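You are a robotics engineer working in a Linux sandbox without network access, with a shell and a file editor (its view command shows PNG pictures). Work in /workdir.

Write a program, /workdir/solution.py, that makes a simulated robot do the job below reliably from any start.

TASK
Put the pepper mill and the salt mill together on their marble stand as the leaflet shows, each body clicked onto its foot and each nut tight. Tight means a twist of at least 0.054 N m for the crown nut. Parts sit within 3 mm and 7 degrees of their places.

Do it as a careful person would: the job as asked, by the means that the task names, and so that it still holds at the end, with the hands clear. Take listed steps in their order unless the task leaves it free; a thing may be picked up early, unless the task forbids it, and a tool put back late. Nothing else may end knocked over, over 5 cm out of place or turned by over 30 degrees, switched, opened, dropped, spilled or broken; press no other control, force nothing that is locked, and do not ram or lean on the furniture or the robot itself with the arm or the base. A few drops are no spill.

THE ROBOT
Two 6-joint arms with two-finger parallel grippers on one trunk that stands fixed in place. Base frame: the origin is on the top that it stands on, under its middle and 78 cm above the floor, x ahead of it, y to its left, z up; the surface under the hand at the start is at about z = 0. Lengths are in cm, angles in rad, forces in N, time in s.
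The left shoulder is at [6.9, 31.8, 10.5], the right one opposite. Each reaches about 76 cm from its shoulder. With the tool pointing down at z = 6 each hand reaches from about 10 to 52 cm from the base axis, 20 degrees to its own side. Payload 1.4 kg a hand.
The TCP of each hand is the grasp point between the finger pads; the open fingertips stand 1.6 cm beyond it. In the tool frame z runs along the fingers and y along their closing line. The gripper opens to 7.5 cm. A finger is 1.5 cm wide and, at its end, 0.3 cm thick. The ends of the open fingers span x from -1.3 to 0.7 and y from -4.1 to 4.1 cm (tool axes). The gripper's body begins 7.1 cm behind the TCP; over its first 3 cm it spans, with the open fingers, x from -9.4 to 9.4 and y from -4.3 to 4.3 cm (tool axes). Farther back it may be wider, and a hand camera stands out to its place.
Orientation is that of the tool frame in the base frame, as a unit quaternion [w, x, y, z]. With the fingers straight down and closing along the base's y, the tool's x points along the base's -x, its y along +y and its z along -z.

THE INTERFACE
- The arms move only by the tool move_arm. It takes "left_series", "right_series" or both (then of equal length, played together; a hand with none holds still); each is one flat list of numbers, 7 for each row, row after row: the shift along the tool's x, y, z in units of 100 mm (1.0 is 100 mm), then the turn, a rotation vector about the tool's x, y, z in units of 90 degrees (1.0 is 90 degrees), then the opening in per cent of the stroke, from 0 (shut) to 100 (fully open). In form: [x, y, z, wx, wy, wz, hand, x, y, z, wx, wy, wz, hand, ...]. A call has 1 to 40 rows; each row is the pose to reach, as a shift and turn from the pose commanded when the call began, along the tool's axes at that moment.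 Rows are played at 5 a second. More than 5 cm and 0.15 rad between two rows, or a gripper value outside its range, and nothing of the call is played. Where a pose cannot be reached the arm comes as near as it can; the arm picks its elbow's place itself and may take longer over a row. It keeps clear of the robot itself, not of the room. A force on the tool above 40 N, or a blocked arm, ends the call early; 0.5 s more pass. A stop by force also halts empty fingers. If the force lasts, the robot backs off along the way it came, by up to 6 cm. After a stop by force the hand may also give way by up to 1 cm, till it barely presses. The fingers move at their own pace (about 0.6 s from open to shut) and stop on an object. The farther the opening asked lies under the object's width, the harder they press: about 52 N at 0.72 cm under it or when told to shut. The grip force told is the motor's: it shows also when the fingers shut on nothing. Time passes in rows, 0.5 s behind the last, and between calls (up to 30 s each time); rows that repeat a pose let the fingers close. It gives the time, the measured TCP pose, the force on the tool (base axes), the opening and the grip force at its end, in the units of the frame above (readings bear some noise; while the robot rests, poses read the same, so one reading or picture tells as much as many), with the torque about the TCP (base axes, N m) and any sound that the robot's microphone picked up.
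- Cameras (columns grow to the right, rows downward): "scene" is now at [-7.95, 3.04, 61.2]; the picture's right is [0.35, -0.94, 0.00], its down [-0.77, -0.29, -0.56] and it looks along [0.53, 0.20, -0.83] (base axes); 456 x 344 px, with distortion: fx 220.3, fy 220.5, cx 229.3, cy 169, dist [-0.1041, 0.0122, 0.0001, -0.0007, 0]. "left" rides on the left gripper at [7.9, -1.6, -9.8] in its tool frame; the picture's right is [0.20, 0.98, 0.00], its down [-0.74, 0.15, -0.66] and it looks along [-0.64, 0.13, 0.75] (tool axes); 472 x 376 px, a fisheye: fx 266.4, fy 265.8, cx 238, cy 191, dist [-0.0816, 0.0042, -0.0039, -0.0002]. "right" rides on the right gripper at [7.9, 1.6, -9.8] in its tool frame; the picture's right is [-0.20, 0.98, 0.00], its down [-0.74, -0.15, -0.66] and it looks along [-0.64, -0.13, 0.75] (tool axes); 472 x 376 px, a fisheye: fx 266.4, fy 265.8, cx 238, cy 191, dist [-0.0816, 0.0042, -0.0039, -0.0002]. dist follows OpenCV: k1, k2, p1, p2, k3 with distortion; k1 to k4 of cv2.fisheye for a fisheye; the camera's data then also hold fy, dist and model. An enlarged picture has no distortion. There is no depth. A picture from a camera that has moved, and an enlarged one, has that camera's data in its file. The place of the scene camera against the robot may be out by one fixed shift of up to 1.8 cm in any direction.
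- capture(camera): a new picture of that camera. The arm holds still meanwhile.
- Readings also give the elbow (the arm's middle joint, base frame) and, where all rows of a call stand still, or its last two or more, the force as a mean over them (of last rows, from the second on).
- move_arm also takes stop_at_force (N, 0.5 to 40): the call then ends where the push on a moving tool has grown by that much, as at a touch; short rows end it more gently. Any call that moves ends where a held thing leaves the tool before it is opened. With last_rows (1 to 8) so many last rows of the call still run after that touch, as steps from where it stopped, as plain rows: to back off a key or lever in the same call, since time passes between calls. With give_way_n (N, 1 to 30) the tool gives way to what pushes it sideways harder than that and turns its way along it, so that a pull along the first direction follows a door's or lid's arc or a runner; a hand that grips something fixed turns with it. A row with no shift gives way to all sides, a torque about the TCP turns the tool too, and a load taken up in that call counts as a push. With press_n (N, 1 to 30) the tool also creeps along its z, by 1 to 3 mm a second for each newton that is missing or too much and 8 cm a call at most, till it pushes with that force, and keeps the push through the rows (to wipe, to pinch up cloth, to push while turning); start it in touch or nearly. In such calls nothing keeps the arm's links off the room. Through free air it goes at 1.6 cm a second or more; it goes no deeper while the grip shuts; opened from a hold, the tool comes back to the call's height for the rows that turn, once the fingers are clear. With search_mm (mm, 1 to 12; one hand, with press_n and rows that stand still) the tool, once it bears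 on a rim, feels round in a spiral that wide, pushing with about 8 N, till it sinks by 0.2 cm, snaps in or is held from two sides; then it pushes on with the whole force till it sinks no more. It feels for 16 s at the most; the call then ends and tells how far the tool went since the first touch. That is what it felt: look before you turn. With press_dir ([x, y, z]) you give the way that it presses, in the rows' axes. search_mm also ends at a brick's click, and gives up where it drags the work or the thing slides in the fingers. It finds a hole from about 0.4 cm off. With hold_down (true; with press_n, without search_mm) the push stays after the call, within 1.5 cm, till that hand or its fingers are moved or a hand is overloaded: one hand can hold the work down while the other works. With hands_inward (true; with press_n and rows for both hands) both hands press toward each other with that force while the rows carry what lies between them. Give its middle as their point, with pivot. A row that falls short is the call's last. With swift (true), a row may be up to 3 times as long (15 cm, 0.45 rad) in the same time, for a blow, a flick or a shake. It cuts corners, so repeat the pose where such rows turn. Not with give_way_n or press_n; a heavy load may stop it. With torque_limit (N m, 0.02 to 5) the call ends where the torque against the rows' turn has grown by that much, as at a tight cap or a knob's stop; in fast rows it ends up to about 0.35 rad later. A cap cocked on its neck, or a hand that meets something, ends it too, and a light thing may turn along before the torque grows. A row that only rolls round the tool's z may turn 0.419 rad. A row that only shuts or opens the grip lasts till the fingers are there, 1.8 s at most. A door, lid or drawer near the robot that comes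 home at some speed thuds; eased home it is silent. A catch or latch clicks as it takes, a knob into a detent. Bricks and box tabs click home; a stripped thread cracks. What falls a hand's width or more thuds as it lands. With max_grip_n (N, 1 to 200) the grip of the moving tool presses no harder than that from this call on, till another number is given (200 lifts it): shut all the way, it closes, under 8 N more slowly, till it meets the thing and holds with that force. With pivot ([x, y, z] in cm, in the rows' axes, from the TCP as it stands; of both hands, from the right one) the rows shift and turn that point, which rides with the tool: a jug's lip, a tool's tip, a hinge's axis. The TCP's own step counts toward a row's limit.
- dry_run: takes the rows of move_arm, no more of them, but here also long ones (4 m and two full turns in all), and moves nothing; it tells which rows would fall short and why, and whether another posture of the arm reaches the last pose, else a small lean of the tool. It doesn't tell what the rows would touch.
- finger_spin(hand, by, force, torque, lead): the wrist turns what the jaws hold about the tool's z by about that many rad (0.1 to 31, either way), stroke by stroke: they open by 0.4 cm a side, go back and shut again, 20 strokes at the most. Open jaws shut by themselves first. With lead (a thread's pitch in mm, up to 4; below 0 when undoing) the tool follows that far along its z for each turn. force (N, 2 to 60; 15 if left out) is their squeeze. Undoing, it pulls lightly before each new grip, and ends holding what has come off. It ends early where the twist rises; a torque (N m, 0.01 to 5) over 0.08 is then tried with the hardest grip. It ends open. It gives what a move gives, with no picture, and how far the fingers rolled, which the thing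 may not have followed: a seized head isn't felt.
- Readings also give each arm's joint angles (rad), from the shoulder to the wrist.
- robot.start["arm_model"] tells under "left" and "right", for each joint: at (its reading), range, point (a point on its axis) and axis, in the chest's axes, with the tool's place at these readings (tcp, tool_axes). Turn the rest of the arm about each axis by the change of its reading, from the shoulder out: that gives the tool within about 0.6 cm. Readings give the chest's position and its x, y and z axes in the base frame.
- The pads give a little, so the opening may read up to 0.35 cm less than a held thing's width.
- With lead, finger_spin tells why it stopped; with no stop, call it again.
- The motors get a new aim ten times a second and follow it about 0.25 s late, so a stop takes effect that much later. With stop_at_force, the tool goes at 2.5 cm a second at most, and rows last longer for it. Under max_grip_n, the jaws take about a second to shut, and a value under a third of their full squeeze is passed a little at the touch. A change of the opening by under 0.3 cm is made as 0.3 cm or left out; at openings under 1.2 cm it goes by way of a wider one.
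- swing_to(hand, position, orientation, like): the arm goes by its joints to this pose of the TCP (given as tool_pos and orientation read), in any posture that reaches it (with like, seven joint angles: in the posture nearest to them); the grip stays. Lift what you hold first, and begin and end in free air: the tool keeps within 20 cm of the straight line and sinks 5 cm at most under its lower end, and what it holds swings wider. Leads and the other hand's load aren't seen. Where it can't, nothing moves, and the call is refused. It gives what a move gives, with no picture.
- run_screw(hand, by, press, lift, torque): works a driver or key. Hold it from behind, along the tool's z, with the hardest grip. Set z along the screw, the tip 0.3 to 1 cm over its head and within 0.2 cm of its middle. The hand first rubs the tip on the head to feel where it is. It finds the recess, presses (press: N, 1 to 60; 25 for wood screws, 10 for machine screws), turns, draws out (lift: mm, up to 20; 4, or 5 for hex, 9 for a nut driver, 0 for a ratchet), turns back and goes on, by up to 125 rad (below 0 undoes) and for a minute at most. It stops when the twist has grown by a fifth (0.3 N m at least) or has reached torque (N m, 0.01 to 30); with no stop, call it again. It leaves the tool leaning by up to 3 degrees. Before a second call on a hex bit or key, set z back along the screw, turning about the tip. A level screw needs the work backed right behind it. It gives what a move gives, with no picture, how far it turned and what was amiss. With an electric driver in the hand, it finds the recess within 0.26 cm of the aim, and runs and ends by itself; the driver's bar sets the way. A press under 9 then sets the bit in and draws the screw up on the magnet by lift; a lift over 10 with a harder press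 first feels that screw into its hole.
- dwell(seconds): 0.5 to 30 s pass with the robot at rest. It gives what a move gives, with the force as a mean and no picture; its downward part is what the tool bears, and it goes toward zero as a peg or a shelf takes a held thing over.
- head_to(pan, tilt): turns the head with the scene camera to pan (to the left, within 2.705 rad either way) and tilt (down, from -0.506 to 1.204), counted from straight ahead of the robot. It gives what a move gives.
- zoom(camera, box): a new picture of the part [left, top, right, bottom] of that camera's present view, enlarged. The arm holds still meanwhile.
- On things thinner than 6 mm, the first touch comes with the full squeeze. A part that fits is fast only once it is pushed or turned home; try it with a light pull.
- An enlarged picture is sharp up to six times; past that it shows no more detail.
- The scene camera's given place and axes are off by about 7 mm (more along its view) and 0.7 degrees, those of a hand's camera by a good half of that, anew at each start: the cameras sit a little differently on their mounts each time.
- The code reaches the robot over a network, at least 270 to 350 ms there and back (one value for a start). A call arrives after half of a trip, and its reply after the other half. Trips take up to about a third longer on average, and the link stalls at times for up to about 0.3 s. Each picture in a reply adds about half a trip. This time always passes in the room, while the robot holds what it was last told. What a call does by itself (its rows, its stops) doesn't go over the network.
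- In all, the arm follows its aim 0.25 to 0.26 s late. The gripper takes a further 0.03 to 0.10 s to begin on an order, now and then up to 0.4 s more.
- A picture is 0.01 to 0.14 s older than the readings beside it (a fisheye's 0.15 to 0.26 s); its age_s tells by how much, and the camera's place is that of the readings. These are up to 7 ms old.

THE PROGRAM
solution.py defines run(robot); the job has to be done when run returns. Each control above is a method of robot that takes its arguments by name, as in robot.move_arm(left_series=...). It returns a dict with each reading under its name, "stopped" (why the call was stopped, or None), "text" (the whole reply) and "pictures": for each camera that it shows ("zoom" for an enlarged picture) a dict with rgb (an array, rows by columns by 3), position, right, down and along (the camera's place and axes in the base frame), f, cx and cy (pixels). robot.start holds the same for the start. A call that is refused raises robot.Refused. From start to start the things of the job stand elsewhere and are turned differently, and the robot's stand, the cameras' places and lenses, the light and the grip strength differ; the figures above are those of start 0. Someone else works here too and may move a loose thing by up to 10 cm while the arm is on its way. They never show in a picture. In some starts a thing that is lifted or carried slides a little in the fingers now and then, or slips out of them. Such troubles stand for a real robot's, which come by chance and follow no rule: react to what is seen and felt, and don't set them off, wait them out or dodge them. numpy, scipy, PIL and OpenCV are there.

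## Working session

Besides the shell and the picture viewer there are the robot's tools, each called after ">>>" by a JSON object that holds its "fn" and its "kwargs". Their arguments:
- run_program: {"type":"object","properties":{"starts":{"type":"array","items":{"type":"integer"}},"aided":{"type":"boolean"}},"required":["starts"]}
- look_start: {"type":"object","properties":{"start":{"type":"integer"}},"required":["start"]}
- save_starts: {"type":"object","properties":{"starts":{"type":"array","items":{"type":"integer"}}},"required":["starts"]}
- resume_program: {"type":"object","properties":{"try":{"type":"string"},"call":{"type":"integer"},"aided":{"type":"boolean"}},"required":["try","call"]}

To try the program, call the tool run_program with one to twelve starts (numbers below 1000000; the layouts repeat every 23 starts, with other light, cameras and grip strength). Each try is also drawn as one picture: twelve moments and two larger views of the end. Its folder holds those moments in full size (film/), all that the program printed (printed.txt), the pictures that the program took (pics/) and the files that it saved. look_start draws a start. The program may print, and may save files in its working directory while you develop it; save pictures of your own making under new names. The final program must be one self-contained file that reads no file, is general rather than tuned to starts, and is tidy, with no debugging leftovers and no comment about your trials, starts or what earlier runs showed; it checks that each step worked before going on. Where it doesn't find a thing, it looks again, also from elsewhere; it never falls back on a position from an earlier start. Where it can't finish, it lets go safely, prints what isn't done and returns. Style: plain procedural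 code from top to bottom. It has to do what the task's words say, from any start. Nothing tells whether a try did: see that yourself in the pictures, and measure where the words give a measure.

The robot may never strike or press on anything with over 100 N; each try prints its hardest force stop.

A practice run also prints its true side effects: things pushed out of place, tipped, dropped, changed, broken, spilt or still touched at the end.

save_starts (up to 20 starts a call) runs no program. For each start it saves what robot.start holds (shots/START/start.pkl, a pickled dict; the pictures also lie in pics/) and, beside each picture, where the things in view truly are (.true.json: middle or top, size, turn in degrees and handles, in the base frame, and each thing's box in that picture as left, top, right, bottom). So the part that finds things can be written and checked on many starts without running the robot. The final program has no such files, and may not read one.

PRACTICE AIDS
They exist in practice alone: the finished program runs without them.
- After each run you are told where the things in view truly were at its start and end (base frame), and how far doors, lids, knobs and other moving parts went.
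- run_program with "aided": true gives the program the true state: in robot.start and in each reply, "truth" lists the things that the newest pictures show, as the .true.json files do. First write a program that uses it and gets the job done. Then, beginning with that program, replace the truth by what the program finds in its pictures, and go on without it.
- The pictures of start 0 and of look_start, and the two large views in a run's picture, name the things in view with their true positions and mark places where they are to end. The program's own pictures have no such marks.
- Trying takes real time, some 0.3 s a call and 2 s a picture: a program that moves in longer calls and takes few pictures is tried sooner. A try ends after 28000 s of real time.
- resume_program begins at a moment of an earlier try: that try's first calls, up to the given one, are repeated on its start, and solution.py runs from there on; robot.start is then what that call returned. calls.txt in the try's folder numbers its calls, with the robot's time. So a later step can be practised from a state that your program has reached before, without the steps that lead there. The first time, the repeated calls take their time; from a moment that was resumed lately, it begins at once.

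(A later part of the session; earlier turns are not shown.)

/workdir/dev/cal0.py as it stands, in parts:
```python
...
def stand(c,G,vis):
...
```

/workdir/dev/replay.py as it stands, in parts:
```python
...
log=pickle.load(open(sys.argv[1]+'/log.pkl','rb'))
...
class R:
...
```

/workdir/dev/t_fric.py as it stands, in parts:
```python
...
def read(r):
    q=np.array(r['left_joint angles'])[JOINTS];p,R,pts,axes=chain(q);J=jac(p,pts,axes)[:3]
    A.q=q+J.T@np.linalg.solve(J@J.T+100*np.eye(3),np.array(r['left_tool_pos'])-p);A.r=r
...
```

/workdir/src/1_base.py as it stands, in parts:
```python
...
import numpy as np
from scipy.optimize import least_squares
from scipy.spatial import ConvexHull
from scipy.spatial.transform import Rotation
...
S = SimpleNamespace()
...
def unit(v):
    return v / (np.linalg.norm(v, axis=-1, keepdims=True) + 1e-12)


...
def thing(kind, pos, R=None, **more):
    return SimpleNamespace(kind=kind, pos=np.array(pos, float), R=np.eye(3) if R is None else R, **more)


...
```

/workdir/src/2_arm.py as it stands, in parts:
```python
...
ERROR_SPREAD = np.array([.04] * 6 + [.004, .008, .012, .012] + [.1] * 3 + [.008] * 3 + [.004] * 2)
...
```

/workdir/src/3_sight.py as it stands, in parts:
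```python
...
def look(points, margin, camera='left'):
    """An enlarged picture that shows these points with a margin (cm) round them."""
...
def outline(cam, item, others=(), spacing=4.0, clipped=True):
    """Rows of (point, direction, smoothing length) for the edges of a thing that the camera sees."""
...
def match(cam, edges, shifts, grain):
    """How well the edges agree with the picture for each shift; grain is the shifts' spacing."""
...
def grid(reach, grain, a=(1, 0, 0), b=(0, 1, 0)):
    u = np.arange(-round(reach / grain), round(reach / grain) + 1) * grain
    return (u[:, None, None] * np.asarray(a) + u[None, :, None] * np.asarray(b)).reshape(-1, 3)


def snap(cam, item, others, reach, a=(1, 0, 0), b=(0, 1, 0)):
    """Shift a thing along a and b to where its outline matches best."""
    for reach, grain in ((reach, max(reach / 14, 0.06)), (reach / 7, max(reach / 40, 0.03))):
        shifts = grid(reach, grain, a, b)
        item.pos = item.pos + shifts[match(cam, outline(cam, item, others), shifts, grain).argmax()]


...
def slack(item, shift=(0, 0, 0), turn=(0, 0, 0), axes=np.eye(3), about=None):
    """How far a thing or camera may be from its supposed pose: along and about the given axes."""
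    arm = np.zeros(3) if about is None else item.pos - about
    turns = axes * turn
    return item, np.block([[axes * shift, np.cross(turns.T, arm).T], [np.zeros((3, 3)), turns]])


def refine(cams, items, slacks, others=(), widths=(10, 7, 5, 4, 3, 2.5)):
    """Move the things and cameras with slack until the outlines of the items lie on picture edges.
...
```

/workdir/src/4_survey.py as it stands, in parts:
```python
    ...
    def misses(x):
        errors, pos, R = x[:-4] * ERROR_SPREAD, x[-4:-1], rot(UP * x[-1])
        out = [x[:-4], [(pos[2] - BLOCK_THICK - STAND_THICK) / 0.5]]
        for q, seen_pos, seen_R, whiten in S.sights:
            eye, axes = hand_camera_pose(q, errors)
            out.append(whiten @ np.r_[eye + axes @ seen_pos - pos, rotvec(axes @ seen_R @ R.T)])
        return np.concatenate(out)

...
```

```bash
cd /workdir; cat src/3_sight.py src/4_survey.py
```

```text
# ---------------------------------------------------------------- pictures

def camera_of(picture):
    image = np.sqrt(picture['rgb'].astype(np.float32) / 255 + 0.02)
    return SimpleNamespace(
        pos=np.array(picture['position'], float),
        R=squared_up(np.c_[picture['right'], picture['down'], picture['along']]),
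        focal=np.array([picture['f'], picture.get('fy', picture['f'])]),
        centre=np.array([picture['cx'], picture['cy']]), size=np.array(image.shape[1::-1]),
        model=picture.get('model'), dist=picture.get('dist'),
        rgb=picture['rgb'], image=cv2.GaussianBlur(image, (0, 0), 0.7), fields={}, blinds=[])


def project(cam, X):
    v = (X - cam.pos) @ cam.R
    xy = v[..., :2] / np.maximum(v[..., 2:], 1e-3)
    if cam.model:
        r = np.linalg.norm(xy, axis=-1, keepdims=True) + 1e-9
        bent = np.arctan(r) if cam.model == 'fisheye' else r
        xy = xy * bent / r * (1 + cam.dist[0] * bent ** 2 + cam.dist[1] * bent ** 4)
    return xy * cam.focal + cam.centre


def in_frame(cam, pixels, border=3):
    return ((pixels > border) & (pixels < cam.size - 1 - border)).all(-1)


def hand_camera_pose(q=None, errors=None):
    P, R = tool_pose(q, errors)
    return P + R @ S.mount.pos, R @ S.mount.R


def finger_blinds():
    """Half-spaces of the convex pieces of the hand that hide things from its camera."""
    P, R = tool_pose()
    pieces = [np.array([(x, y, z) for x in (-9.5, 1.3) for y in (-7, 7) for z in (-5.8, -10)])]
    for side in (1, -1):
        corners = finger_corners(S.width, side, 0.08)
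        pieces += [corners[:3].reshape(-1, 3), corners[2:].reshape(-1, 3)]
    return [ConvexHull(piece @ R.T + P).equations for piece in pieces]


def look(points, margin, camera='left'):
    """An enlarged picture that shows these points with a margin (cm) round them."""
    lens = S.lens[camera]
    if camera == 'left':
        lens.pos, lens.R = hand_camera_pose()
    points = np.atleast_2d(points)
    pixels = project(lens, points)
    border = margin * lens.focal[0] / np.linalg.norm(points - lens.pos, axis=1)[:, None]
    low, high = (pixels - border).min(0), (pixels + border).max(0)
    half = np.clip((high - low).max() / 2, lens.size[0] / 12, lens.size[1] / 2 - 1)
    middle = np.clip((low + high) / 2, half, lens.size - half)
    reply = S.robot.zoom(camera=camera, box=[int(v) for v in np.r_[middle - half, middle + half]])
    cam = camera_of(reply['pictures']['zoom'])
    cam.pos, cam.R = lens.pos.copy(), lens.R.copy()
    if camera == 'left':
        cam.blinds = finger_blinds()
    return cam


def sample(image, pixels):
    pixels = pixels.astype(np.float32)
    return cv2.remap(image, pixels[..., 0], pixels[..., 1], cv2.INTER_LINEAR, borderMode=cv2.BORDER_REPLICATE)


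# ---------------------------------------------------------------- outlines

def line(a, b, step):
    """Points along a straight edge, each with its direction and how far it may be smoothed."""
    a, b = np.array(a, float), np.array(b, float)
    count = int(np.ceil(np.linalg.norm(b - a) / step))
    u = (np.arange(count)[:, None] + 0.5) / count
    return np.c_[a + u * (b - a), np.tile(unit(b - a), (count, 1)), np.full(count, 0.26)]


def turned_outline(profile, eye, step):
    """Silhouette and sharp rims of a turned part, in its own frame."""
    far, bearing = np.hypot(eye[0], eye[1]), np.arctan2(eye[1], eye[0])
    sides = np.roll(profile, -1, 0) - profile
    normals = unit(np.c_[sides[:, 1], -sides[:, 0]])
    edges = []
    for i, (r, z) in enumerate(profile):
        count = int(2 * np.pi * r / step)
        angle = (np.arange(count) + 0.5) * 2 * np.pi / max(count, 1)
        before, after = (n[0] * (far * np.cos(angle) - r) + n[1] * (eye[2] - z) > 0 for n in normals[[i - 1, i]])
        angle = angle[(before ^ after) | (before & after & (normals[i - 1] @ normals[i] < 0.6))] + bearing
        c, s = np.cos(angle), np.sin(angle)
        edges.append(np.c_[r * c, r * s, z + 0 * c, -s, c, 0 * c, 0 * c])
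        if normals[i, 0] > 0.01:
            grazing = (r - normals[i, 1] * (eye[2] - z) / normals[i, 0]) / far
            if abs(grazing) < 1:
                r1, z1 = profile[i] + sides[i]
                for a in bearing + np.arccos(grazing) * np.array([1, -1]):
                    c, s = np.cos(a), np.sin(a)
                    edges.append(line((r * c, r * s, z), (r1 * c, r1 * s, z1), step))
    return np.vstack(edges)


def stand_outline(eye, step):
    (hx, hy), (lx, ly), edges = STAND_HALF, LABEL_HALF, []
    for side, y in zip((1, -1), SEAT_Y.values()):
        z = -STAND_THICK * (side * eye[0] > hx)
        edges.append(line((side * hx, -hy, z), (side * hx, hy, z), step))
        z = -STAND_THICK * (side * eye[1] > hy)
        edges.append(line((-hx, side * hy, z), (hx, side * hy, z), step))
        for k in (1, -1):
            edges.append(line((LABEL_X + k * lx, y - ly + .4, 0), (LABEL_X + k * lx, y + ly - .4, 0), step))
            edges.append(line((LABEL_X - .3, y + k * ly, 0), (LABEL_X + .3, y + k * ly, 0), step))
        angle = np.arange(0, 2 * np.pi, step / radius('rim'))
        c, s = np.cos(angle), np.sin(angle)
        near = c * eye[0] + s * (eye[1] - y) > 0
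        for r, raised in ((PROFILE['rim'][0, 0], near), (radius('rim'), ~near)):
            edges.append(np.c_[r * c, y + r * s, height('rim') * raised, -s, c, 0 * c, 0 * c])
    return np.vstack(edges)


def fingers_outline(width, eye, step):
    edges = []
    for side in (1, -1):
        corners = finger_corners(width, side)
        for level, (a, b) in enumerate(zip(corners[:-2], corners[1:-1])):
            normals = np.cross(np.roll(a, -1, 0) - a, b - a)
            normals *= np.sign(((a - a.mean(0)) * normals).sum(1))[:, None]
            facing = ((eye - a) * normals).sum(1) > 0
            edges += [line(a[k], b[k], step) for k in range(4) if facing[k] != facing[k - 1]]
            edges += [line(a[k], a[(k + 1) % 4], step / 2) for k in range(4) if facing[k] and level == 0]
    return np.vstack(edges)


def hidden_by_turned(part, X, eye):
    """Which points a turned part hides from the eye."""
    start, way = (X - part.pos) @ part.R, unit(eye - X) @ part.R
    a = PROFILE[part.kind] - [0.015, 0]
    side = np.roll(a, -1, 0) - a
    rise = np.where(np.abs(side[:, 1]) < 1e-3, 1e-3, side[:, 1])
    slope = side[:, 0] / rise
    r0, dr = a[:, 0] + slope * (start[:, 2:] - a[:, 1]), slope * way[:, 2:]
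    A = (way[:, :2] ** 2).sum(1, keepdims=True) - dr ** 2
    B = (way[:, :2] * start[:, :2]).sum(1, keepdims=True) - r0 * dr
    disc = B ** 2 - A * ((start[:, :2] ** 2).sum(1, keepdims=True) - r0 ** 2)
    hidden = np.zeros(len(X), bool)
    for sign in (1, -1):
        t = (-B + sign * np.sqrt(np.maximum(disc, 0))) / (A + 1e-12)
        u = (start[:, 2:] + t * way[:, 2:] - a[:, 1]) / rise
        hidden |= ((disc > 0) & (t > 0.08) & (u >= 0) & (u <= 1)).any(1)
    return hidden


def hidden_by_hand(cam, X):
    hidden = np.zeros(len(X), bool)
    for planes in cam.blinds:
        towards = (cam.pos - X) @ planes[:, :3].T
        t = -(X @ planes[:, :3].T + planes[:, 3]) / (towards + 1e-12)
        hidden |= np.where(towards < 0, t, 0).max(1).clip(0) < np.where(towards >= 0, t, 1).min(1).clip(None, 1)
    return hidden


def outline(cam, item, others=(), spacing=4.0, clipped=True):
    """Rows of (point, direction, smoothing length) for the edges of a thing that the camera sees."""
    eye = (cam.pos - item.pos) @ item.R
    step = spacing * np.linalg.norm(eye) / cam.focal[0]
    if item.kind == 'stand':
        edges = stand_outline(eye, step)
    elif item.kind == 'fingers':
        edges = fingers_outline(item.width, eye, step)
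    else:
        edges = turned_outline(PROFILE[item.kind], eye, step)
    edges = np.c_[edges[:, :3] @ item.R.T + item.pos, edges[:, 3:6] @ item.R.T, edges[:, 6]]
    if clipped:
        edges = edges[in_frame(cam, project(cam, edges[:, :3]))]
        if item.kind != 'fingers':
            edges = edges[~hidden_by_hand(cam, edges[:, :3])]
    sight = unit(on_axis(item, 1) - cam.pos)
    for other in [item] + [o for o in others if o is not item]:
        if other.kind in PROFILE and (item.kind == 'stand' or np.linalg.norm(
                np.cross(on_axis(other, height(other.kind) / 2) - cam.pos, sight)) < 5 + height(other.kind) + (
                height(item.kind) if item.kind in PROFILE else 0)):
            edges = edges[~hidden_by_turned(other, edges[:, :3], cam.pos)]
    return edges


def in_picture(cam, edges):
    """Pixels of edge points and the unit normals of the edges there."""
    pixels = project(cam, edges[:, :3])
    along = unit(project(cam, edges[:, :3] + 0.01 * edges[:, 3:6]) - pixels)
    return pixels, np.c_[-along[:, 1], along[:, 0]]


# ---------------------------------------------------------------- matching

def edge_field(cam, blur):
    """Direction of the edges at this scale as a doubled angle, fading out where they are faint."""
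    blur = 1.4 ** np.round(np.log(max(blur, 1.0)) / np.log(1.4))
    if blur not in cam.fields:
        soft = cv2.GaussianBlur(cam.image, (0, 0), blur) * (blur * 2.5 / 8)
        gx, gy = cv2.Sobel(soft, -1, 1, 0), cv2.Sobel(soft, -1, 0, 1)
        xx, xy, yy = (gx * gx).sum(2), (gx * gy).sum(2), (gy * gy).sum(2)
        cam.fields[blur] = (np.dstack([xx - yy, 2 * xy]) / (xx + yy + 0.05 ** 2)[..., None]).astype(np.float32)
    return cam.fields[blur]


def match(cam, edges, shifts, grain):
    """How well the edges agree with the picture for each shift; grain is the shifts' spacing."""
    if len(edges) < 8:
        return np.zeros(len(shifts))
    edges = edges[np.linspace(0, len(edges) - 1, min(len(edges), 160)).astype(int)]
    nx, ny = in_picture(cam, edges)[1].T
    field = edge_field(cam, 0.4 * grain * cam.focal[0] / np.linalg.norm(edges[:, :3].mean(0) - cam.pos))
    pixels = project(cam, edges[None, :, :3] + shifts[:, None])
    found = sample(field, pixels)
    agree = np.maximum(found[..., 0] * (nx * nx - ny * ny) + found[..., 1] * 2 * nx * ny, 0) ** 2
    return (agree * in_frame(cam, pixels)).mean(1)


def grid(reach, grain, a=(1, 0, 0), b=(0, 1, 0)):
    u = np.arange(-round(reach / grain), round(reach / grain) + 1) * grain
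    return (u[:, None, None] * np.asarray(a) + u[None, :, None] * np.asarray(b)).reshape(-1, 3)


def snap(cam, item, others, reach, a=(1, 0, 0), b=(0, 1, 0)):
    """Shift a thing along a and b to where its outline matches best."""
    for reach, grain in ((reach, max(reach / 14, 0.06)), (reach / 7, max(reach / 40, 0.03))):
        shifts = grid(reach, grain, a, b)
        item.pos = item.pos + shifts[match(cam, outline(cam, item, others), shifts, grain).argmax()]


def nearest_edges(cam, edges, width):
    """For each edge point: the offset along its normal to a strong edge near by, and its strength."""
    pixels, normals = in_picture(cam, edges)
    span = np.maximum(3, edges[:, 6] * cam.focal[0] / np.linalg.norm(edges[:, :3] - cam.pos, axis=1))
    along = normals[:, ::-1] * [1, -1] * span[:, None]
    steps = np.arange(-width - 1, width + 1.01, 0.5)
    across = pixels[:, None] + steps[:, None] * normals[:, None]
    strip = sum(sample(cam.image, across + k * along[:, None]) for k in np.arange(-3, 4) / 7) / 7
    slope = np.linalg.norm(strip[:, 2:] - strip[:, :-2], axis=2)
    left, middle, right = slope[:, :-2], slope[:, 1:-1], slope[:, 2:]
    merit = ((middle > left) & (middle >= right)) * np.minimum(middle, 0.1) * np.exp(-1.4 * (steps[2:-2] / width) ** 2)
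    best = np.arange(len(edges)), merit.argmax(1)
    curve = np.minimum(left[best] - 2 * middle[best] + right[best], -1e-6)
    offset = steps[2:-2][best[1]] + np.clip(0.25 * (left[best] - right[best]) / curve, -0.5, 0.5)
    return normals, offset, np.clip(middle[best] / 0.03, 0, 1) * (merit[best] > 0)


def slack(item, shift=(0, 0, 0), turn=(0, 0, 0), axes=np.eye(3), about=None):
    """How far a thing or camera may be from its supposed pose: along and about the given axes."""
    arm = np.zeros(3) if about is None else item.pos - about
    turns = axes * turn
    return item, np.block([[axes * shift, np.cross(turns.T, arm).T], [np.zeros((3, 3)), turns]])


def refine(cams, items, slacks, others=(), widths=(10, 7, 5, 4, 3, 2.5)):
    """Move the things and cameras with slack until the outlines of the items lie on picture edges.

    Each item gets `support`, the share of its outline that is confirmed. Returns the covariance.
    """
    others = list(items) + [o for o in others if not any(o is item for item in items)]
    spent = np.zeros(6 * len(slacks))
    for width in widths:
        rows, offsets, strengths, owners = [np.zeros((0, len(spent)))], [[]], [[]], [[]]
        for cam in cams:
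            for number, item in enumerate(items):
                edges = outline(cam, item, others)
                if not len(edges):
                    continue
                normals, offset, strength = nearest_edges(cam, edges, width)
                X = edges[:, :3]
                pull = np.stack([((project(cam, X + 1e-3 * e) - project(cam, X)) * normals).sum(1) / 1e-3
                                 for e in np.eye(3)], 1)
                rows.append(np.hstack([((mover is item) - (mover is cam))
                                       * np.c_[pull, np.cross(X - mover.pos, pull)] @ basis for mover, basis in slacks]))
                offsets.append(offset)
                strengths.append(strength)
                owners.append(np.full(len(X), number))
        J, offset, strength, owner = np.vstack(rows), *map(np.concatenate, (offsets, strengths, owners))
        scale, change = max(0.8, 0.35 * width), np.zeros(len(spent))
        for _ in range(8):
            weight = strength / (1 + ((offset - J @ change) / scale) ** 2) ** 2 / (3 * scale) ** 2
            information = J.T @ (J * weight[:, None]) + np.eye(len(spent))
            change = np.linalg.solve(information, J.T @ (weight * offset) - spent)
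        spent += change
        for (mover, basis), part in zip(slacks, change.reshape(-1, 6)):
            motion = basis @ part
            mover.pos, mover.R = mover.pos + motion[:3], rot(motion[3:]) @ mover.R
    confirmed = strength * (np.abs(offset - J @ change) < 1.5)
    for number, item in enumerate(items):
        item.support = confirmed[owner == number].sum() / max((owner == number).sum(), 20)
    basis = slacks[0][1]
    return basis @ np.linalg.inv(information)[:6, :6] @ basis.T


# ---------------------------------------------------------------- calibration

def bearing(point):
    out = point - S.arm.points[0]
    return np.arctan2(out[1], out[0])


def lookout(heading, distance=17, z=25, tilt=27 * DEG):
    """A pose above everything on the table, looking outward from the arm's base."""
    base = S.arm.points[0]
    return (np.array([base[0] + distance * np.cos(heading), base[1] + distance * np.sin(heading), z]),
            tool_axes(heading, tilt))


def rise_from_start():
    """Go straight up, then draw the hand in and to the left, out of the scene camera's view."""
    reset_aim()
    P, R = tool_pose()
    heading = bearing(P)
    move((P + UP * max(0, 14.5 - P[2]), R), (np.r_[P[:2], 25], tool_axes(heading, 30 * DEG)), lookout(heading))
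    move(*[lookout(a) for a in np.linspace(heading, 60 * DEG, 3)[1:] if abs(heading - 60 * DEG) > 0.3],
         lookout(60 * DEG))


def calibrate_mount():
    """Find where the hand camera sits, from the outline of the open fingers."""
    for _ in range(3):
        P, R = tool_pose()
        fingers = thing('fingers', P, R, width=S.width)
        cam = look(P + np.array([(0, -4.2, 1), (0, 4.2, 1), (-2, 0, -3)]) @ R.T, 1.5)
        snap(cam, fingers, (), 1.4, cam.R[:, 0], cam.R[:, 1])
        refine([cam], [fingers], [slack(fingers, [.5] * 3)], widths=(20, 16, 12, 9, 6, 4, 3, 2.5))
        S.mount.pos = S.mount.pos - R.T @ (fingers.pos - P)
        if fingers.support > 0.55:
            return
        move(lookout(bearing(P) - 25 * DEG))
    raise Trouble('the fingers were not seen clearly')


def colour_at(cam, X):
    """Median colour of the picture at these points."""
    return np.median(sample(cam.rgb, project(cam, X)[None])[0], axis=0) + 1.0


def find_stand():
    """Search the scene camera's picture for the stand, at any place and turn."""
    lens = S.lens['scene']
    z = BLOCK_THICK + STAND_THICK
    ahead = lens.pos + lens.R[:, 2] * (z - lens.pos[2]) / lens.R[2, 2]
    for middle in [ahead + offset for offset in ([0, 0, 0], [0, 25, 0], [0, -25, 0], [20, 0, 0])]:
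        cam = look(middle, 32, 'scene')
        guesses = []
        shifts = grid(24, 0.6)
        for yaw in np.arange(0, 180, 6) * DEG:
            scores = match(cam, outline(cam, thing('stand', middle, rot(UP * yaw)), spacing=6), shifts, 0.8)
            guesses.append((scores.max(), middle + shifts[scores.argmax()], yaw))
        for _, pos, yaw in sorted(guesses, key=lambda g: -g[0])[:3]:
            close = look(pos, 12, 'scene')
            stands = [thing('stand', pos, rot(UP * (yaw + flip))) for flip in (0, np.pi)]
            for stand in stands:
                snap(close, stand, (), 2.0)
                refine([close], [stand], [slack(stand, [1, 1, 1], [.01, .01, .1])])
            stand = max(stands, key=lambda s: s.support)
            if stand.support > 0.55:
                pos = close.pos + (stand.pos - close.pos) * (z - close.pos[2]) / (stand.pos - close.pos)[2]
                S.stand = thing('stand', pos, rot(UP * np.arctan2(stand.R[1, 0], stand.R[0, 0])))
                return
    raise Trouble('the marble stand was not found')


def sight_stand(reach, others=()):
    """Measure the hand camera's pose against the stand and refit the arm's errors to all such sights."""
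    corners = S.stand.pos + np.array([(x, y, 0) for x in (-4.6, 4.6) for y in (-9, 9)]) @ S.stand.R.T
    cam = look(corners, 0.7 + reach)
    best = None
    for yaw in np.array([0, -4, 4, -8, 8][:5 if reach > 2 else 1]) * DEG:
        stand = thing('stand', S.stand.pos, rot(UP * yaw) @ S.stand.R)
        snap(cam, stand, others, reach)
        spread = refine([cam], [stand], [slack(stand, [reach] * 3, [.03 * reach] * 3)], others,
                        (12, 10, 8, 6, 4, 3, 2.5))
        if best is None or stand.support > best[0].support:
            best = stand, spread
        if stand.support > 0.75:
            break
    stand, spread = best
    if stand.support < 0.55:
        return False
    doubt = spread + np.diag([.04] * 3 + [.002] * 3) ** 2
    S.sights.append((S.q, (stand.pos - cam.pos) @ cam.R, cam.R.T @ stand.R, np.linalg.inv(np.linalg.cholesky(doubt))))
    fit_errors()
    return True


def fit_errors():
    def misses(x):
        errors, pos, R = x[:-4] * ERROR_SPREAD, x[-4:-1], rot(UP * x[-1])
        out = [x[:-4], [(pos[2] - BLOCK_THICK - STAND_THICK) / 0.5]]
        for q, seen_pos, seen_R, whiten in S.sights:
            eye, axes = hand_camera_pose(q, errors)
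            out.append(whiten @ np.r_[eye + axes @ seen_pos - pos, rotvec(axes @ seen_R @ R.T)])
        return np.concatenate(out)

    start = np.r_[S.errors / ERROR_SPREAD, S.stand.pos, np.arctan2(S.stand.R[1, 0], S.stand.R[0, 0])]
    x = least_squares(misses, start, loss='soft_l1', f_scale=2.0, max_nfev=5).x
    S.errors, S.stand.pos, S.stand.R = x[:-4] * ERROR_SPREAD, x[-4:-1], rot(UP * x[-1])


def calibrate_arm():
    """Look at the stand from several postures, the low ones last."""
    S.sights = []
    for turn, side, back, z, tilt in ((0, 0, 13, 25, 27), (40, 0, 6, 22, 30), (0, 8, 9, 23, 38), (-40, 0, 6, 22, 30),
                                      (0, -7, 9, 22, 20), (25, 0, 7, 14, 8), (-20, 0, 6, 14, 38), (0, 0, 3, 22, 22)):
        heading = bearing(S.stand.pos)
        P = S.stand.pos + rot(UP * (heading + turn * DEG)) @ [-back, side, 0]
        move((np.r_[P[:2], z], tool_axes(heading + turn * DEG, tilt * DEG)))
        sight_stand(4.0 if len(S.sights) < 1 else 2.0 if len(S.sights) < 3 else 1.2)
    if len(S.sights) < 5:
        raise Trouble('the stand was not seen well enough to calibrate the arm')


def get_ready(robot):
    S.robot = robot
    learn_arm(robot.start)
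    S.lens = {name: camera_of(robot.start['pictures'][name]) for name in ('left', 'scene')}
    P, R = chain(S.q)[:2]
    S.mount = thing('mount', (S.lens['left'].pos - P) @ R, R.T @ S.lens['left'].R)
    rise_from_start()
    calibrate_mount()
    find_stand()
    move(lookout(30 * DEG))
    calibrate_arm()
```

```bash
cd /workdir; cat dev/hooks.py dev/mk.sh dev/replay.py dev/t_cal.py dev/grid.py
```

```text
# ---- dev hooks
import pickle, time, gzip, base64
np.set_printoptions(precision=2,suppress=True,linewidth=200)
DEV=SimpleNamespace(log=[],n=0,shots=0,t0=time.time(),last={},off=False)
class Tap:
    def __init__(s,r): s.r=r; s.start=r.start; s.Refused=r.Refused; DEV.log.append(('start',{},dict(r.start))); DEV.last=r.start
    def __getattr__(s,n):
        def f(**k):
            try: r=getattr(s.r,n)(**k)
            except s.Refused as e:
                print('REFUSED',n,e); DEV.n+=1; DEV.log.append((n,k,str(e))); raise
            DEV.n+=1; DEV.log.append((n,k,r))
            if 'time_s' in r: DEV.last=r
            if 'truth' in r: DEV.truth=r['truth']
            if r.get('stopped'): print('STOPPED',n,r['stopped'])
            for l in r['text'].split('\n'):
                if not l.startswith(('time_s','left','right','chest','head pan')) and 'times; it has' not in l: print('   TEXT',DEV.n,l[:300])
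            return r
        return f
def dump():
    if not DEV.off: pickle.dump(DEV.log,open('log.pkl','wb'))
def say(*a): print(f"[{DEV.n} {DEV.last.get('time_s',0):.0f}s]",*a,flush=True)
def truth(name):
    return [t for t in getattr(DEV,'truth',[]) if name in t['name']]
def show(cams,items,others=(),tag=''):
    for cam in cams:
        im=cv2.resize(np.ascontiguousarray((255*(cam.rgb[:,:,::-1]/255.)**0.75).astype(np.uint8)),None,fx=1.5,fy=1.5)
        for it,col in zip(items,[(0,255,0),(255,0,255),(0,255,255),(255,255,0),(0,0,255)]*9):
            for u,v in np.round((project(cam,outline(cam,it,list(items)+list(others))[:,:3])+.5)*1.5-.5).astype(int): im[v:v+2,u:u+2]=col
        cv2.putText(im,f'{DEV.n} {tag} '+' '.join(f'{it.kind}:{getattr(it,"support",0):.2f}' for it in items),(5,22),0,0.7,(0,0,255),2)
        cv2.imwrite(f'fit_{DEV.n:04d}_{DEV.shots:03d}.jpg',im,[1,88]);DEV.shots+=1
_refine=refine
def refine(cams,items,slacks,others=(),widths=(10,7,5,4,3,2.5)):
    r=_refine(cams,items,slacks,others,widths)
    if not getattr(DEV,'quiet',False): show(cams,items,others)
    return r
def checkpoint(tag):
    d={k:v for k,v in vars(S).items() if k!='robot'}
    for l in d['lens'].values(): l.rgb=l.image=None
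    pickle.dump(d,open(f'ck_{DEV.n+getattr(DEV,"base",0):04d}_{tag}.pkl','wb')); dump()
def restore(robot,b):
    vars(S).update(pickle.loads(gzip.decompress(base64.b64decode(b)))); S.robot=robot
#!/bin/bash
# mk.sh TEST [checkpoint.pkl]
cd /workdir; cat src/*.py dev/hooks.py > solution.py
if [ -n "$2" ]; then python3 -c "
import gzip,base64,re;print('CK=',base64.b64encode(gzip.compress(open('$2','rb').read())));print('DEV.base=',int(re.search(r'ck_(\d+)','$2').group(1)))" >> solution.py; fi
cat dev/$1.py >> solution.py; python3 -m py_compile solution.py; date
"""replay.py RUNDIR : run current solution.py against logged replies (output in dev/rp)"""
import sys,pickle,os,glob,importlib.util
log=pickle.load(open(sys.argv[1]+'/log.pkl','rb'))
os.makedirs('/workdir/dev/rp',exist_ok=True);os.chdir('/workdir/dev/rp');[os.remove(f) for f in glob.glob('*')]
class End(BaseException): pass
class R:
    class Refused(Exception): pass
    start=log[0][2];i=0
    def __getattr__(s,n):
        def f(**k):
            R.i+=1
            if R.i>=len(log) or log[R.i][0]!=n: raise End(f'{R.i} {n}')
            if isinstance(log[R.i][2],str): raise R.Refused(log[R.i][2])
            return log[R.i][2]
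        return f
sp=importlib.util.spec_from_file_location('sol','/workdir/solution.py');m=importlib.util.module_from_spec(sp);sp.loader.exec_module(m);m.DEV.off=True
try: m.run(R())
except End as e: print('replay ended',e)
_ss=sight_stand
def sight_stand(reach,others=()):
    e0=S.errors.copy();s0=S.stand.pos.copy();t=time.process_time();ok=_ss(reach,others)
    if ok:
        q,sp,sR,w=S.sights[-1];eye,ax=hand_camera_pose(q,e0);e1,a1=hand_camera_pose(q)
        say('sight pred miss',eye+ax@sp-s0,'after',e1+a1@sp-S.stand.pos,rotvec(a1@sR@S.stand.R.T)/DEG,'stand',S.stand.pos,'cpu',round(time.process_time()-t,1))
    else: say('sight FAILED')
    return ok
def run(robot):
    try:
        get_ready(Tap(robot));say('mount',S.mount.pos,'errors',S.errors/ERROR_SPREAD)
        for q,sp,sR,w in S.sights:
            e1,a1=hand_camera_pose(q);say(e1+a1@sp-S.stand.pos,rotvec(a1@sR@S.stand.R.T)/DEG)
        checkpoint('cal')
        for h in (-40,-10,20,50):
            move(lookout(h*DEG,15,22,20*DEG));P,R=hand_camera_pose();DEV.log.append(('note',{},S.q));look(P+R@[0,-4,30],15)
    finally: dump()
import cv2,numpy as np,sys
def grid(ims,n,out='/workdir/dev/a.png',sc=1.0,gamma=1.0):
    h=max(i.shape[0] for i in ims);w=max(i.shape[1] for i in ims)
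    ims=[cv2.copyMakeBorder(i,0,h-i.shape[0],0,w-i.shape[1],0) for i in ims]
    while len(ims)%n: ims.append(ims[0]*0)
    g=np.vstack([np.hstack(ims[i:i+n]) for i in range(0,len(ims),n)])
    if gamma!=1: g=(255*(g/255.)**gamma).astype(np.uint8)
    if sc!=1: g=cv2.resize(g,None,fx=sc,fy=sc,interpolation=cv2.INTER_CUBIC if sc>1 else cv2.INTER_AREA)
    cv2.imwrite(out,g)
if __name__=='__main__':
    grid([cv2.imread(f) for f in sys.argv[4:]],int(sys.argv[1]),sc=float(sys.argv[2]),gamma=float(sys.argv[3]))
```

```bash
cd /workdir; ls runs/009_start13 runs/009_start2 runs/009_start19; cat runs/009_start2/printed.txt | head -50; python3 dev/grid.py 3 0.7 1 $(ls runs/009_start13/fit_*.jpg | head -3) $(ls runs/009_start2/fit_*.jpg | head -3)
```

```text
runs/009_start13:
calls.txt
film
film.png
fit_0004_000.jpg
fit_0006_001.jpg
fit_0008_002.jpg
log.pkl
pics
printed.txt
solution.py

runs/009_start19:
calls.txt
ck_0035_cal.pkl
film
film.png
fit_0004_000.jpg
fit_0006_001.jpg
fit_0006_002.jpg
fit_0007_003.jpg
fit_0007_004.jpg
fit_0008_005.jpg
fit_0008_006.jpg
fit_0010_007.jpg
fit_0010_008.jpg
fit_0011_009.jpg
fit_0011_010.jpg
fit_0012_011.jpg
fit_0012_012.jpg
fit_0014_013.jpg
fit_0014_014.jpg
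fit_0015_015.jpg
fit_0015_016.jpg
fit_0016_017.jpg
fit_0016_018.jpg
fit_0018_019.jpg
fit_0018_020.jpg
fit_0021_021.jpg
fit_0023_022.jpg
fit_0025_023.jpg
fit_0027_024.jpg
fit_0029_025.jpg
fit_0031_026.jpg
fit_0033_027.jpg
fit_0035_028.jpg
log.pkl
pics
printed.txt
solution.py

runs/009_start2:
calls.txt
ck_0027_cal.pkl
film
film.png
fit_0004_000.jpg
fit_0006_001.jpg
fit_0006_002.jpg
fit_0007_003.jpg
fit_0007_004.jpg
fit_0008_005.jpg
fit_0008_006.jpg
fit_0010_007.jpg
fit_0010_008.jpg
fit_0013_009.jpg
fit_0015_010.jpg
fit_0017_011.jpg
fit_0019_012.jpg
fit_0021_013.jpg
fit_0023_014.jpg
fit_0025_015.jpg
fit_0027_016.jpg
log.pkl
pics
printed.txt
solution.py
[13 27s] sight pred miss [1.05 2.32 0.32] after [-0.39  1.31 -1.34] [0.78 2.99 5.6 ] stand [33.94 33.71  5.72] cpu 0.2
[15 31s] sight pred miss [-0.72  1.29 -0.5 ] after [-0.72  1.29 -0.5 ] [-0.64  1.76  3.15] stand [33.94 33.71  5.72] cpu 0.2
[17 35s] sight pred miss [-0.97  1.04 -0.89] after [-0.97  1.04 -0.89] [-0.49 -3.3   1.19] stand [33.94 33.71  5.72] cpu 0.1
[19 38s] sight pred miss [-0.37  0.86 -1.21] after [-0.37  0.86 -1.21] [-1.11  1.48  3.59] stand [33.94 33.71  5.72] cpu 0.2
[21 42s] sight pred miss [-0.54  1.32 -0.66] after [-0.54  1.32 -0.66] [-1.19  2.27  2.04] stand [33.94 33.71  5.72] cpu 0.2
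[23 46s] sight FAILED
[25 50s] sight FAILED
[27 53s] sight pred miss [-0.28  1.25 -0.91] after [-0.28  1.25 -0.91] [-0.58  1.27  3.67] stand [33.94 33.71  5.72] cpu 0.2
[27 53s] mount [ 7.46 -1.21 -9.76] errors [ 0.16  0.13  0.34  0.35 -0.28  0.04  0.    0.33  0.09 -0.    0.02 -0.02  0.    0.04  0.03 -0.   -0.01  0.01]
[27 53s] [-0.39  1.31 -1.34] [0.78 2.99 5.6 ]
[27 53s] [-0.72  1.29 -0.5 ] [-0.64  1.76  3.15]
[27 53s] [-0.97  1.04 -0.89] [-0.49 -3.3   1.19]
[27 53s] [-0.37  0.86 -1.21] [-1.11  1.48  3.59]
[27 53s] [-0.54  1.32 -0.66] [-1.19  2.27  2.04]
[27 53s] [-0.28  1.25 -0.91] [-0.58  1.27  3.67]
```

View /workdir/dev/a.png

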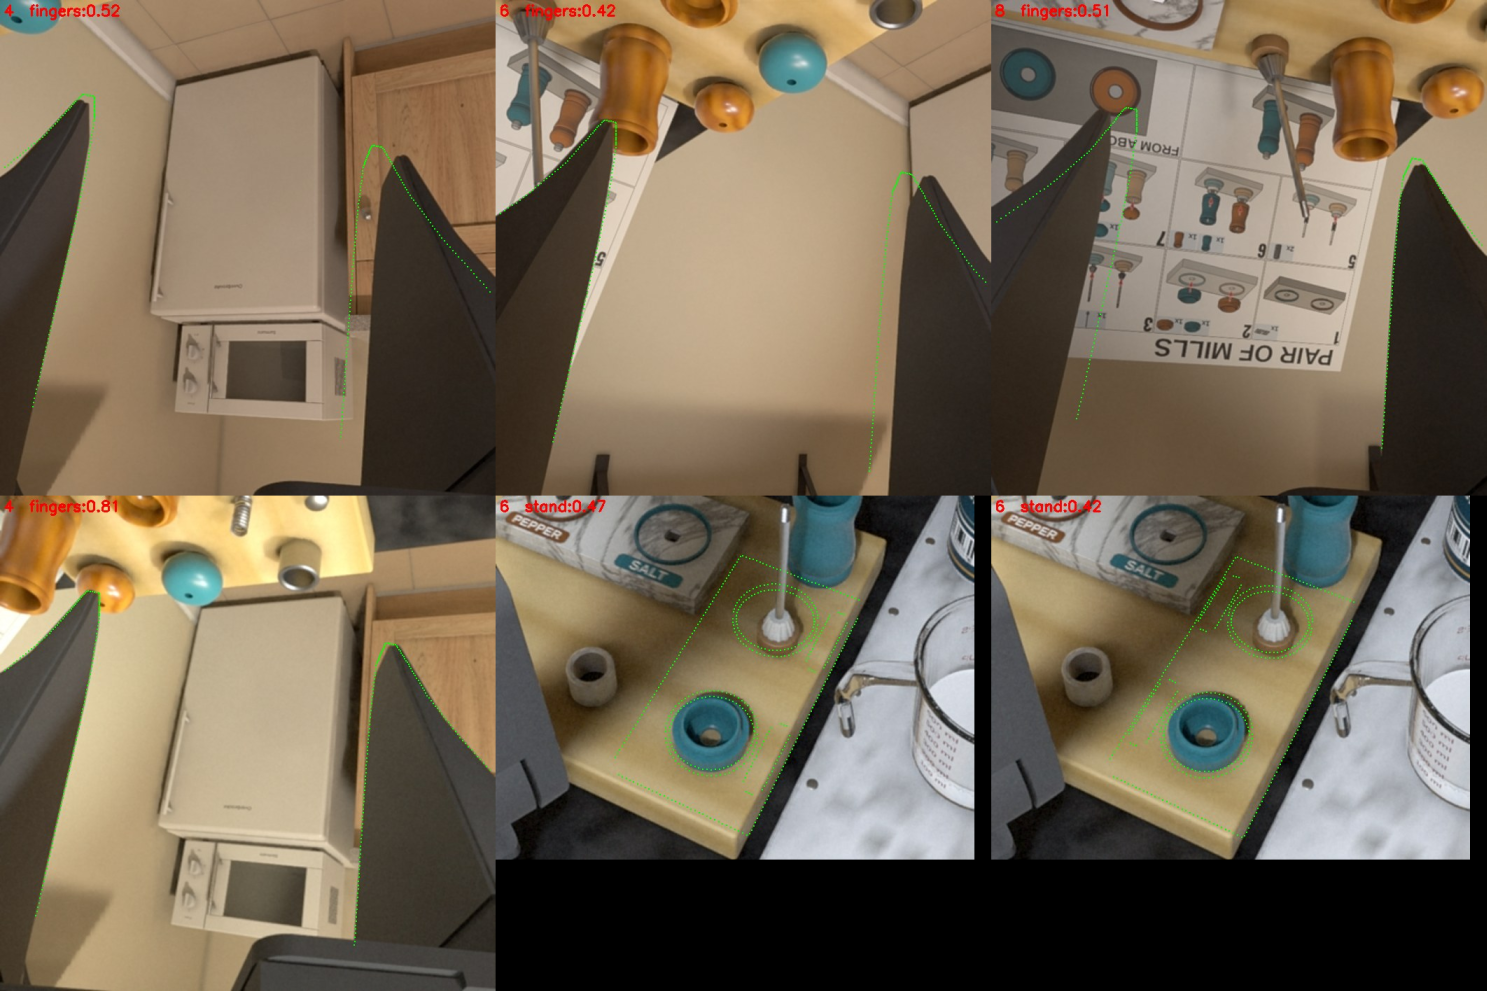

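```bash
cd /workdir; python3 - <<'E'
import re
p='src/3_sight.py';s=open(p).read()
s=s.replace('''    """Shift a thing along a and b to where its outline matches best."""
    for reach, grain in ((reach, max(reach / 14, 0.06)), (reach / 7, max(reach / 40, 0.03))):
        shifts = grid(reach, grain, a, b)
        item.pos = item.pos + shifts[match(cam, outline(cam, item, others), shifts, grain).argmax()]
''','''    """Shift a thing along a and b to where its outline matches best, and tell how well."""
    for reach, grain in ((reach, max(reach / 14, 0.06)), (reach / 7, max(reach / 40, 0.03))):
        shifts = grid(reach, grain, a, b)
        scores = match(cam, outline(cam, item, others), shifts, grain)
        item.pos = item.pos + shifts[scores.argmax()]
    return scores.max()
''')
open(p,'w').write(s)
p='src/4_survey.py';s=open(p).read()
s=s.replace('''        fingers = thing('fingers', P, R, width=S.width)
        cam = look(P + np.array([(0, -4.2, 1), (0, 4.2, 1), (-2, 0, -3)]) @ R.T, 1.5)
        snap(cam, fingers, (), 1.4, cam.R[:, 0], cam.R[:, 1])
        refine([cam], [fingers], [slack(fingers, [.5] * 3)], widths=(20, 16, 12, 9, 6, 4, 3, 2.5))
''','''        cam = look(P + np.array([(0, -4.2, 1), (0, 4.2, 1), (-2, 0, -3)]) @ R.T, 1.5)
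        guesses = [thing('fingers', P + depth * unit(P - cam.pos), R, width=S.width)
                   for depth in np.arange(-1.6, 1.7, 0.2)]
        fingers = max(guesses, key=lambda guess: snap(cam, guess, (), 1.4, cam.R[:, 0], cam.R[:, 1]))
        refine([cam], [fingers], [slack(fingers, [.5] * 3)])
''').replace('fingers.support > 0.55','fingers.support > 0.62')
a=s.index("    start = np.r_[S.errors / ERROR_SPREAD");b=s.index("    S.errors, S.stand.pos, S.stand.R = x")
s=s[:a]+'''    x = np.r_[S.errors / ERROR_SPREAD, S.stand.pos, np.arctan2(S.stand.R[1, 0], S.stand.R[0, 0])]
    miss = misses(x)
    J = np.array([(misses(x + 1e-3 * e) - miss) / 1e-3 for e in np.eye(len(x))]).T
    for step in range(8):
        weight = 1 / np.sqrt(1 + (miss / 2) ** 2 * (step > 1))
        x = x - np.linalg.solve(J.T @ (J * weight[:, None]), J.T @ (weight * miss))
        miss = misses(x)
'''+s[b:]
open(p,'w').write(s)
p='src/1_base.py';s=open(p).read()
s=s.replace('from scipy.optimize import least_squares\n','')
open(p,'w').write(s)
p='dev/replay.py';s=open(p).read()
s=s.replace("log=pickle.load(open(sys.argv[1]+'/log.pkl','rb'))","log=[l for l in pickle.load(open(sys.argv[1]+'/log.pkl','rb')) if l[0]!='note']")
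open(p,'w').write(s)
E
dev/mk.sh t_cal; for s in 8 2 19 13; do echo == $s; python3 dev/replay.py runs/009_start$s 2>&1 | grep -v TEXT | tail -22; done
```

```text
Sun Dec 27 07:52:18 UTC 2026
== 8
[9 20s] sight pred miss [-0.26 -0.24  0.56] after [-0. -0.  0.] [0.06 0.01 0.04] stand [39.85 19.56  5.64] cpu 0.2
[11 24s] sight pred miss [-0.33  0.01 -0.16] after [-0.01 -0.    0.  ] [ 0.06 -0.06  0.  ] stand [39.31 19.75  5.91] cpu 0.2
[13 27s] sight pred miss [-0.1   0.41 -0.13] after [ 0.01  0.01 -0.02] [-0.03  0.    0.09] stand [38.85 20.06  5.98] cpu 0.2
[15 31s] sight pred miss [-0.1  -0.23 -0.07] after [-0.01 -0.04 -0.01] [-0.01 -0.22 -0.17] stand [38.35 19.8   5.99] cpu 0.2
[17 35s] sight pred miss [ 0.06 -0.01 -0.02] after [ 0.02  0.   -0.01] [-0.24  0.47 -0.27] stand [38.44 19.9   5.96] cpu 0.2
[19 38s] sight pred miss [0.11 0.11 0.12] after [0.   0.05 0.06] [-0.24  0.19  0.05] stand [38.54 20.03  5.81] cpu 0.2
[21 42s] sight pred miss [0.05 0.07 0.12] after [0.   0.04 0.03] [-0.1  -0.23 -0.19] stand [38.58 20.07  5.84] cpu 0.2
[23 46s] sight pred miss [ 0.15 -0.11  0.06] after [ 0.11 -0.07  0.02] [-0.   -0.11 -0.21] stand [38.55 20.09  5.81] cpu 0.3
[23 46s] mount [  7.71  -1.57 -10.65] errors [-0.07 -1.06  0.26  0.5  -0.28  0.84  0.85  0.18  0.59 -0.8   2.75 -0.24  0.56 -0.32  0.34 -0.07  0.24 -0.47]
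[23 46s] [-0.02  0.05  0.07] [-0.25  0.02 -0.01]
[23 46s] [-0.02 -0.01 -0.01] [0.2  0.2  0.09]
[23 46s] [-0.03  0.01 -0.07] [ 0.03 -0.02  0.32]
[23 46s] [-0.02 -0.11 -0.1 ] [-0.09 -0.31 -0.1 ]
[23 46s] [-0.02  0.   -0.  ] [-0.03  0.4  -0.18]
[23 46s] [-0.01  0.03  0.03] [-0.13  0.28  0.15]
[23 46s] [0.   0.06 0.04] [-0.06 -0.21 -0.13]
[23 46s] [ 0.11 -0.07  0.02] [-0.   -0.11 -0.21]
== 2
[13 27s] sight pred miss [1.05 2.32 0.32] after [-0. -0.  0.] [0.04 0.06 0.03] stand [35.12 34.87  5.72] cpu 0.2
[15 31s] sight pred miss [-0.12 -0.22 -0.19] after [ 0.    0.01 -0.02] [ 0.02 -0.23 -0.02] stand [34.35 34.84  5.83] cpu 0.2
[17 35s] sight pred miss [0.04 0.22 0.04] after [-0.    0.01  0.01] [0.19 0.43 0.15] stand [34.33 34.82  5.75] cpu 0.2
[19 38s] sight pred miss [ 0.01 -0.28  0.02] after [-0.   -0.05  0.04] [-0.12  0.3  -0.25] stand [33.95 34.61  5.8 ] cpu 0.2
[21 42s] sight pred miss [ 0.11  0.01 -0.16] after [ 0.08  0.03 -0.12] [ 0.04  0.08 -0.12] stand [33.86 34.7   5.77] cpu 0.2
[23 46s] sight pred miss [0.04 0.12 0.06] after [-0.01  0.04  0.03] [-0.04  0.15  0.26] stand [33.85 34.76  5.68] cpu 0.2
[25 50s] sight pred miss [-0.09  0.1   0.04] after [-0.07  0.05  0.04] [0.19 0.21 0.34] stand [33.84 34.92  5.73] cpu 0.3
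[27 53s] sight pred miss [ 0.18 -0.07  0.08] after [ 0.12 -0.04  0.04] [ 0.21 -0.06 -0.15] stand [33.83 34.77  5.62] cpu 0.3
[27 53s] mount [ 7.46 -1.21 -9.76] errors [-0.05 -0.88  0.41  0.21 -0.55  0.19  1.21 -0.04  1.03 -0.05  3.37 -0.7   0.15  0.03 -0.19  0.2  -0.65 -1.23]
[27 53s] [-0.13  0.    0.13] [ 0.2  -0.08  0.4 ]
[27 53s] [ 0.    0.01 -0.04] [ 0.1  -0.2   0.14]
[27 53s] [-0.03 -0.01 -0.02] [0.51 0.26 0.43]
[27 53s] [ 0.01 -0.07  0.01] [-0.13  0.18 -0.24]
[27 53s] [ 0.05  0.03 -0.1 ] [ 0.12  0.08 -0.13]
[27 53s] [-0.02  0.01 -0.  ] [-0.07  0.21  0.29]
[27 53s] [-0.1   0.07  0.05] [0.19 0.21 0.37]
[27 53s] [ 0.12 -0.04  0.04] [ 0.21 -0.06 -0.15]
== 19
[21 40s] sight pred miss [1.75 2.   1.27] after [ 0.  0. -0.] [-0.04 -0.02 -0.03] stand [34.76 24.93  5.59] cpu 0.2
[23 44s] sight pred miss [-0.2   0.11 -0.5 ] after [ 0.03  0.02 -0.06] [ 0.17 -0.55  0.13] stand [33.86 25.48  5.66] cpu 0.2
[25 48s] sight pred miss [-0.17  0.35 -0.15] after [ 0.01  0.01 -0.01] [-0.01  0.3   0.18] stand [33.35 25.58  5.88] cpu 0.2
[27 51s] sight pred miss [-0.13 -0.36  0.13] after [-0.04 -0.06  0.09] [ 0.06  0.17 -0.25] stand [32.76 25.44  5.97] cpu 0.2
[29 55s] sight pred miss [0.04 0.02 0.17] after [-0.02  0.    0.08] [-0.1   0.46 -0.21] stand [32.94 25.32  5.92] cpu 0.2
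[31 58s] sight pred miss [-0.05 -0.    0.13] after [-0.03  0.    0.06] [-0.06  0.32  0.28] stand [33.07 25.41  5.95] cpu 0.2
[33 63s] sight pred miss [ 0.06 -0.03  0.17] after [ 0.   -0.01  0.02] [-0.12 -0.05 -0.17] stand [33.02 25.4   5.96] cpu 0.3
[35 66s] sight pred miss [ 0.25 -0.15  0.16] after [ 0.18 -0.11  0.1 ] [ 0.09 -0.07 -0.18] stand [32.95 25.23  5.86] cpu 0.3
[35 66s] mount [ 7.3  -1.51 -9.3 ] errors [ 0.   -0.86  0.32  1.12  0.08  0.25  0.99 -0.04  1.15  0.48  3.32 -0.02 -0.06 -0.22  0.77 -0.05  1.86 -0.88]
[35 66s] [-0.08  0.04  0.12] [-0.1  -0.07 -0.04]
[35 66s] [ 0.11  0.06 -0.25] [ 0.17 -0.41  0.17]
[35 66s] [-0.07  0.08 -0.09] [0.09 0.12 0.4 ]
[35 66s] [-0.02 -0.07  0.  ] [-0.12  0.   -0.25]
[35 66s] [-0.03  0.03  0.03] [ 0.02  0.39 -0.16]
[35 66s] [-0.04 -0.    0.02] [-0.04  0.37  0.44]
[35 66s] [-0.04  0.01  0.03] [-0.05 -0.03 -0.09]
[35 66s] [ 0.18 -0.11  0.1 ] [ 0.09 -0.07 -0.18]
== 13
replay ended 5 zoom
```

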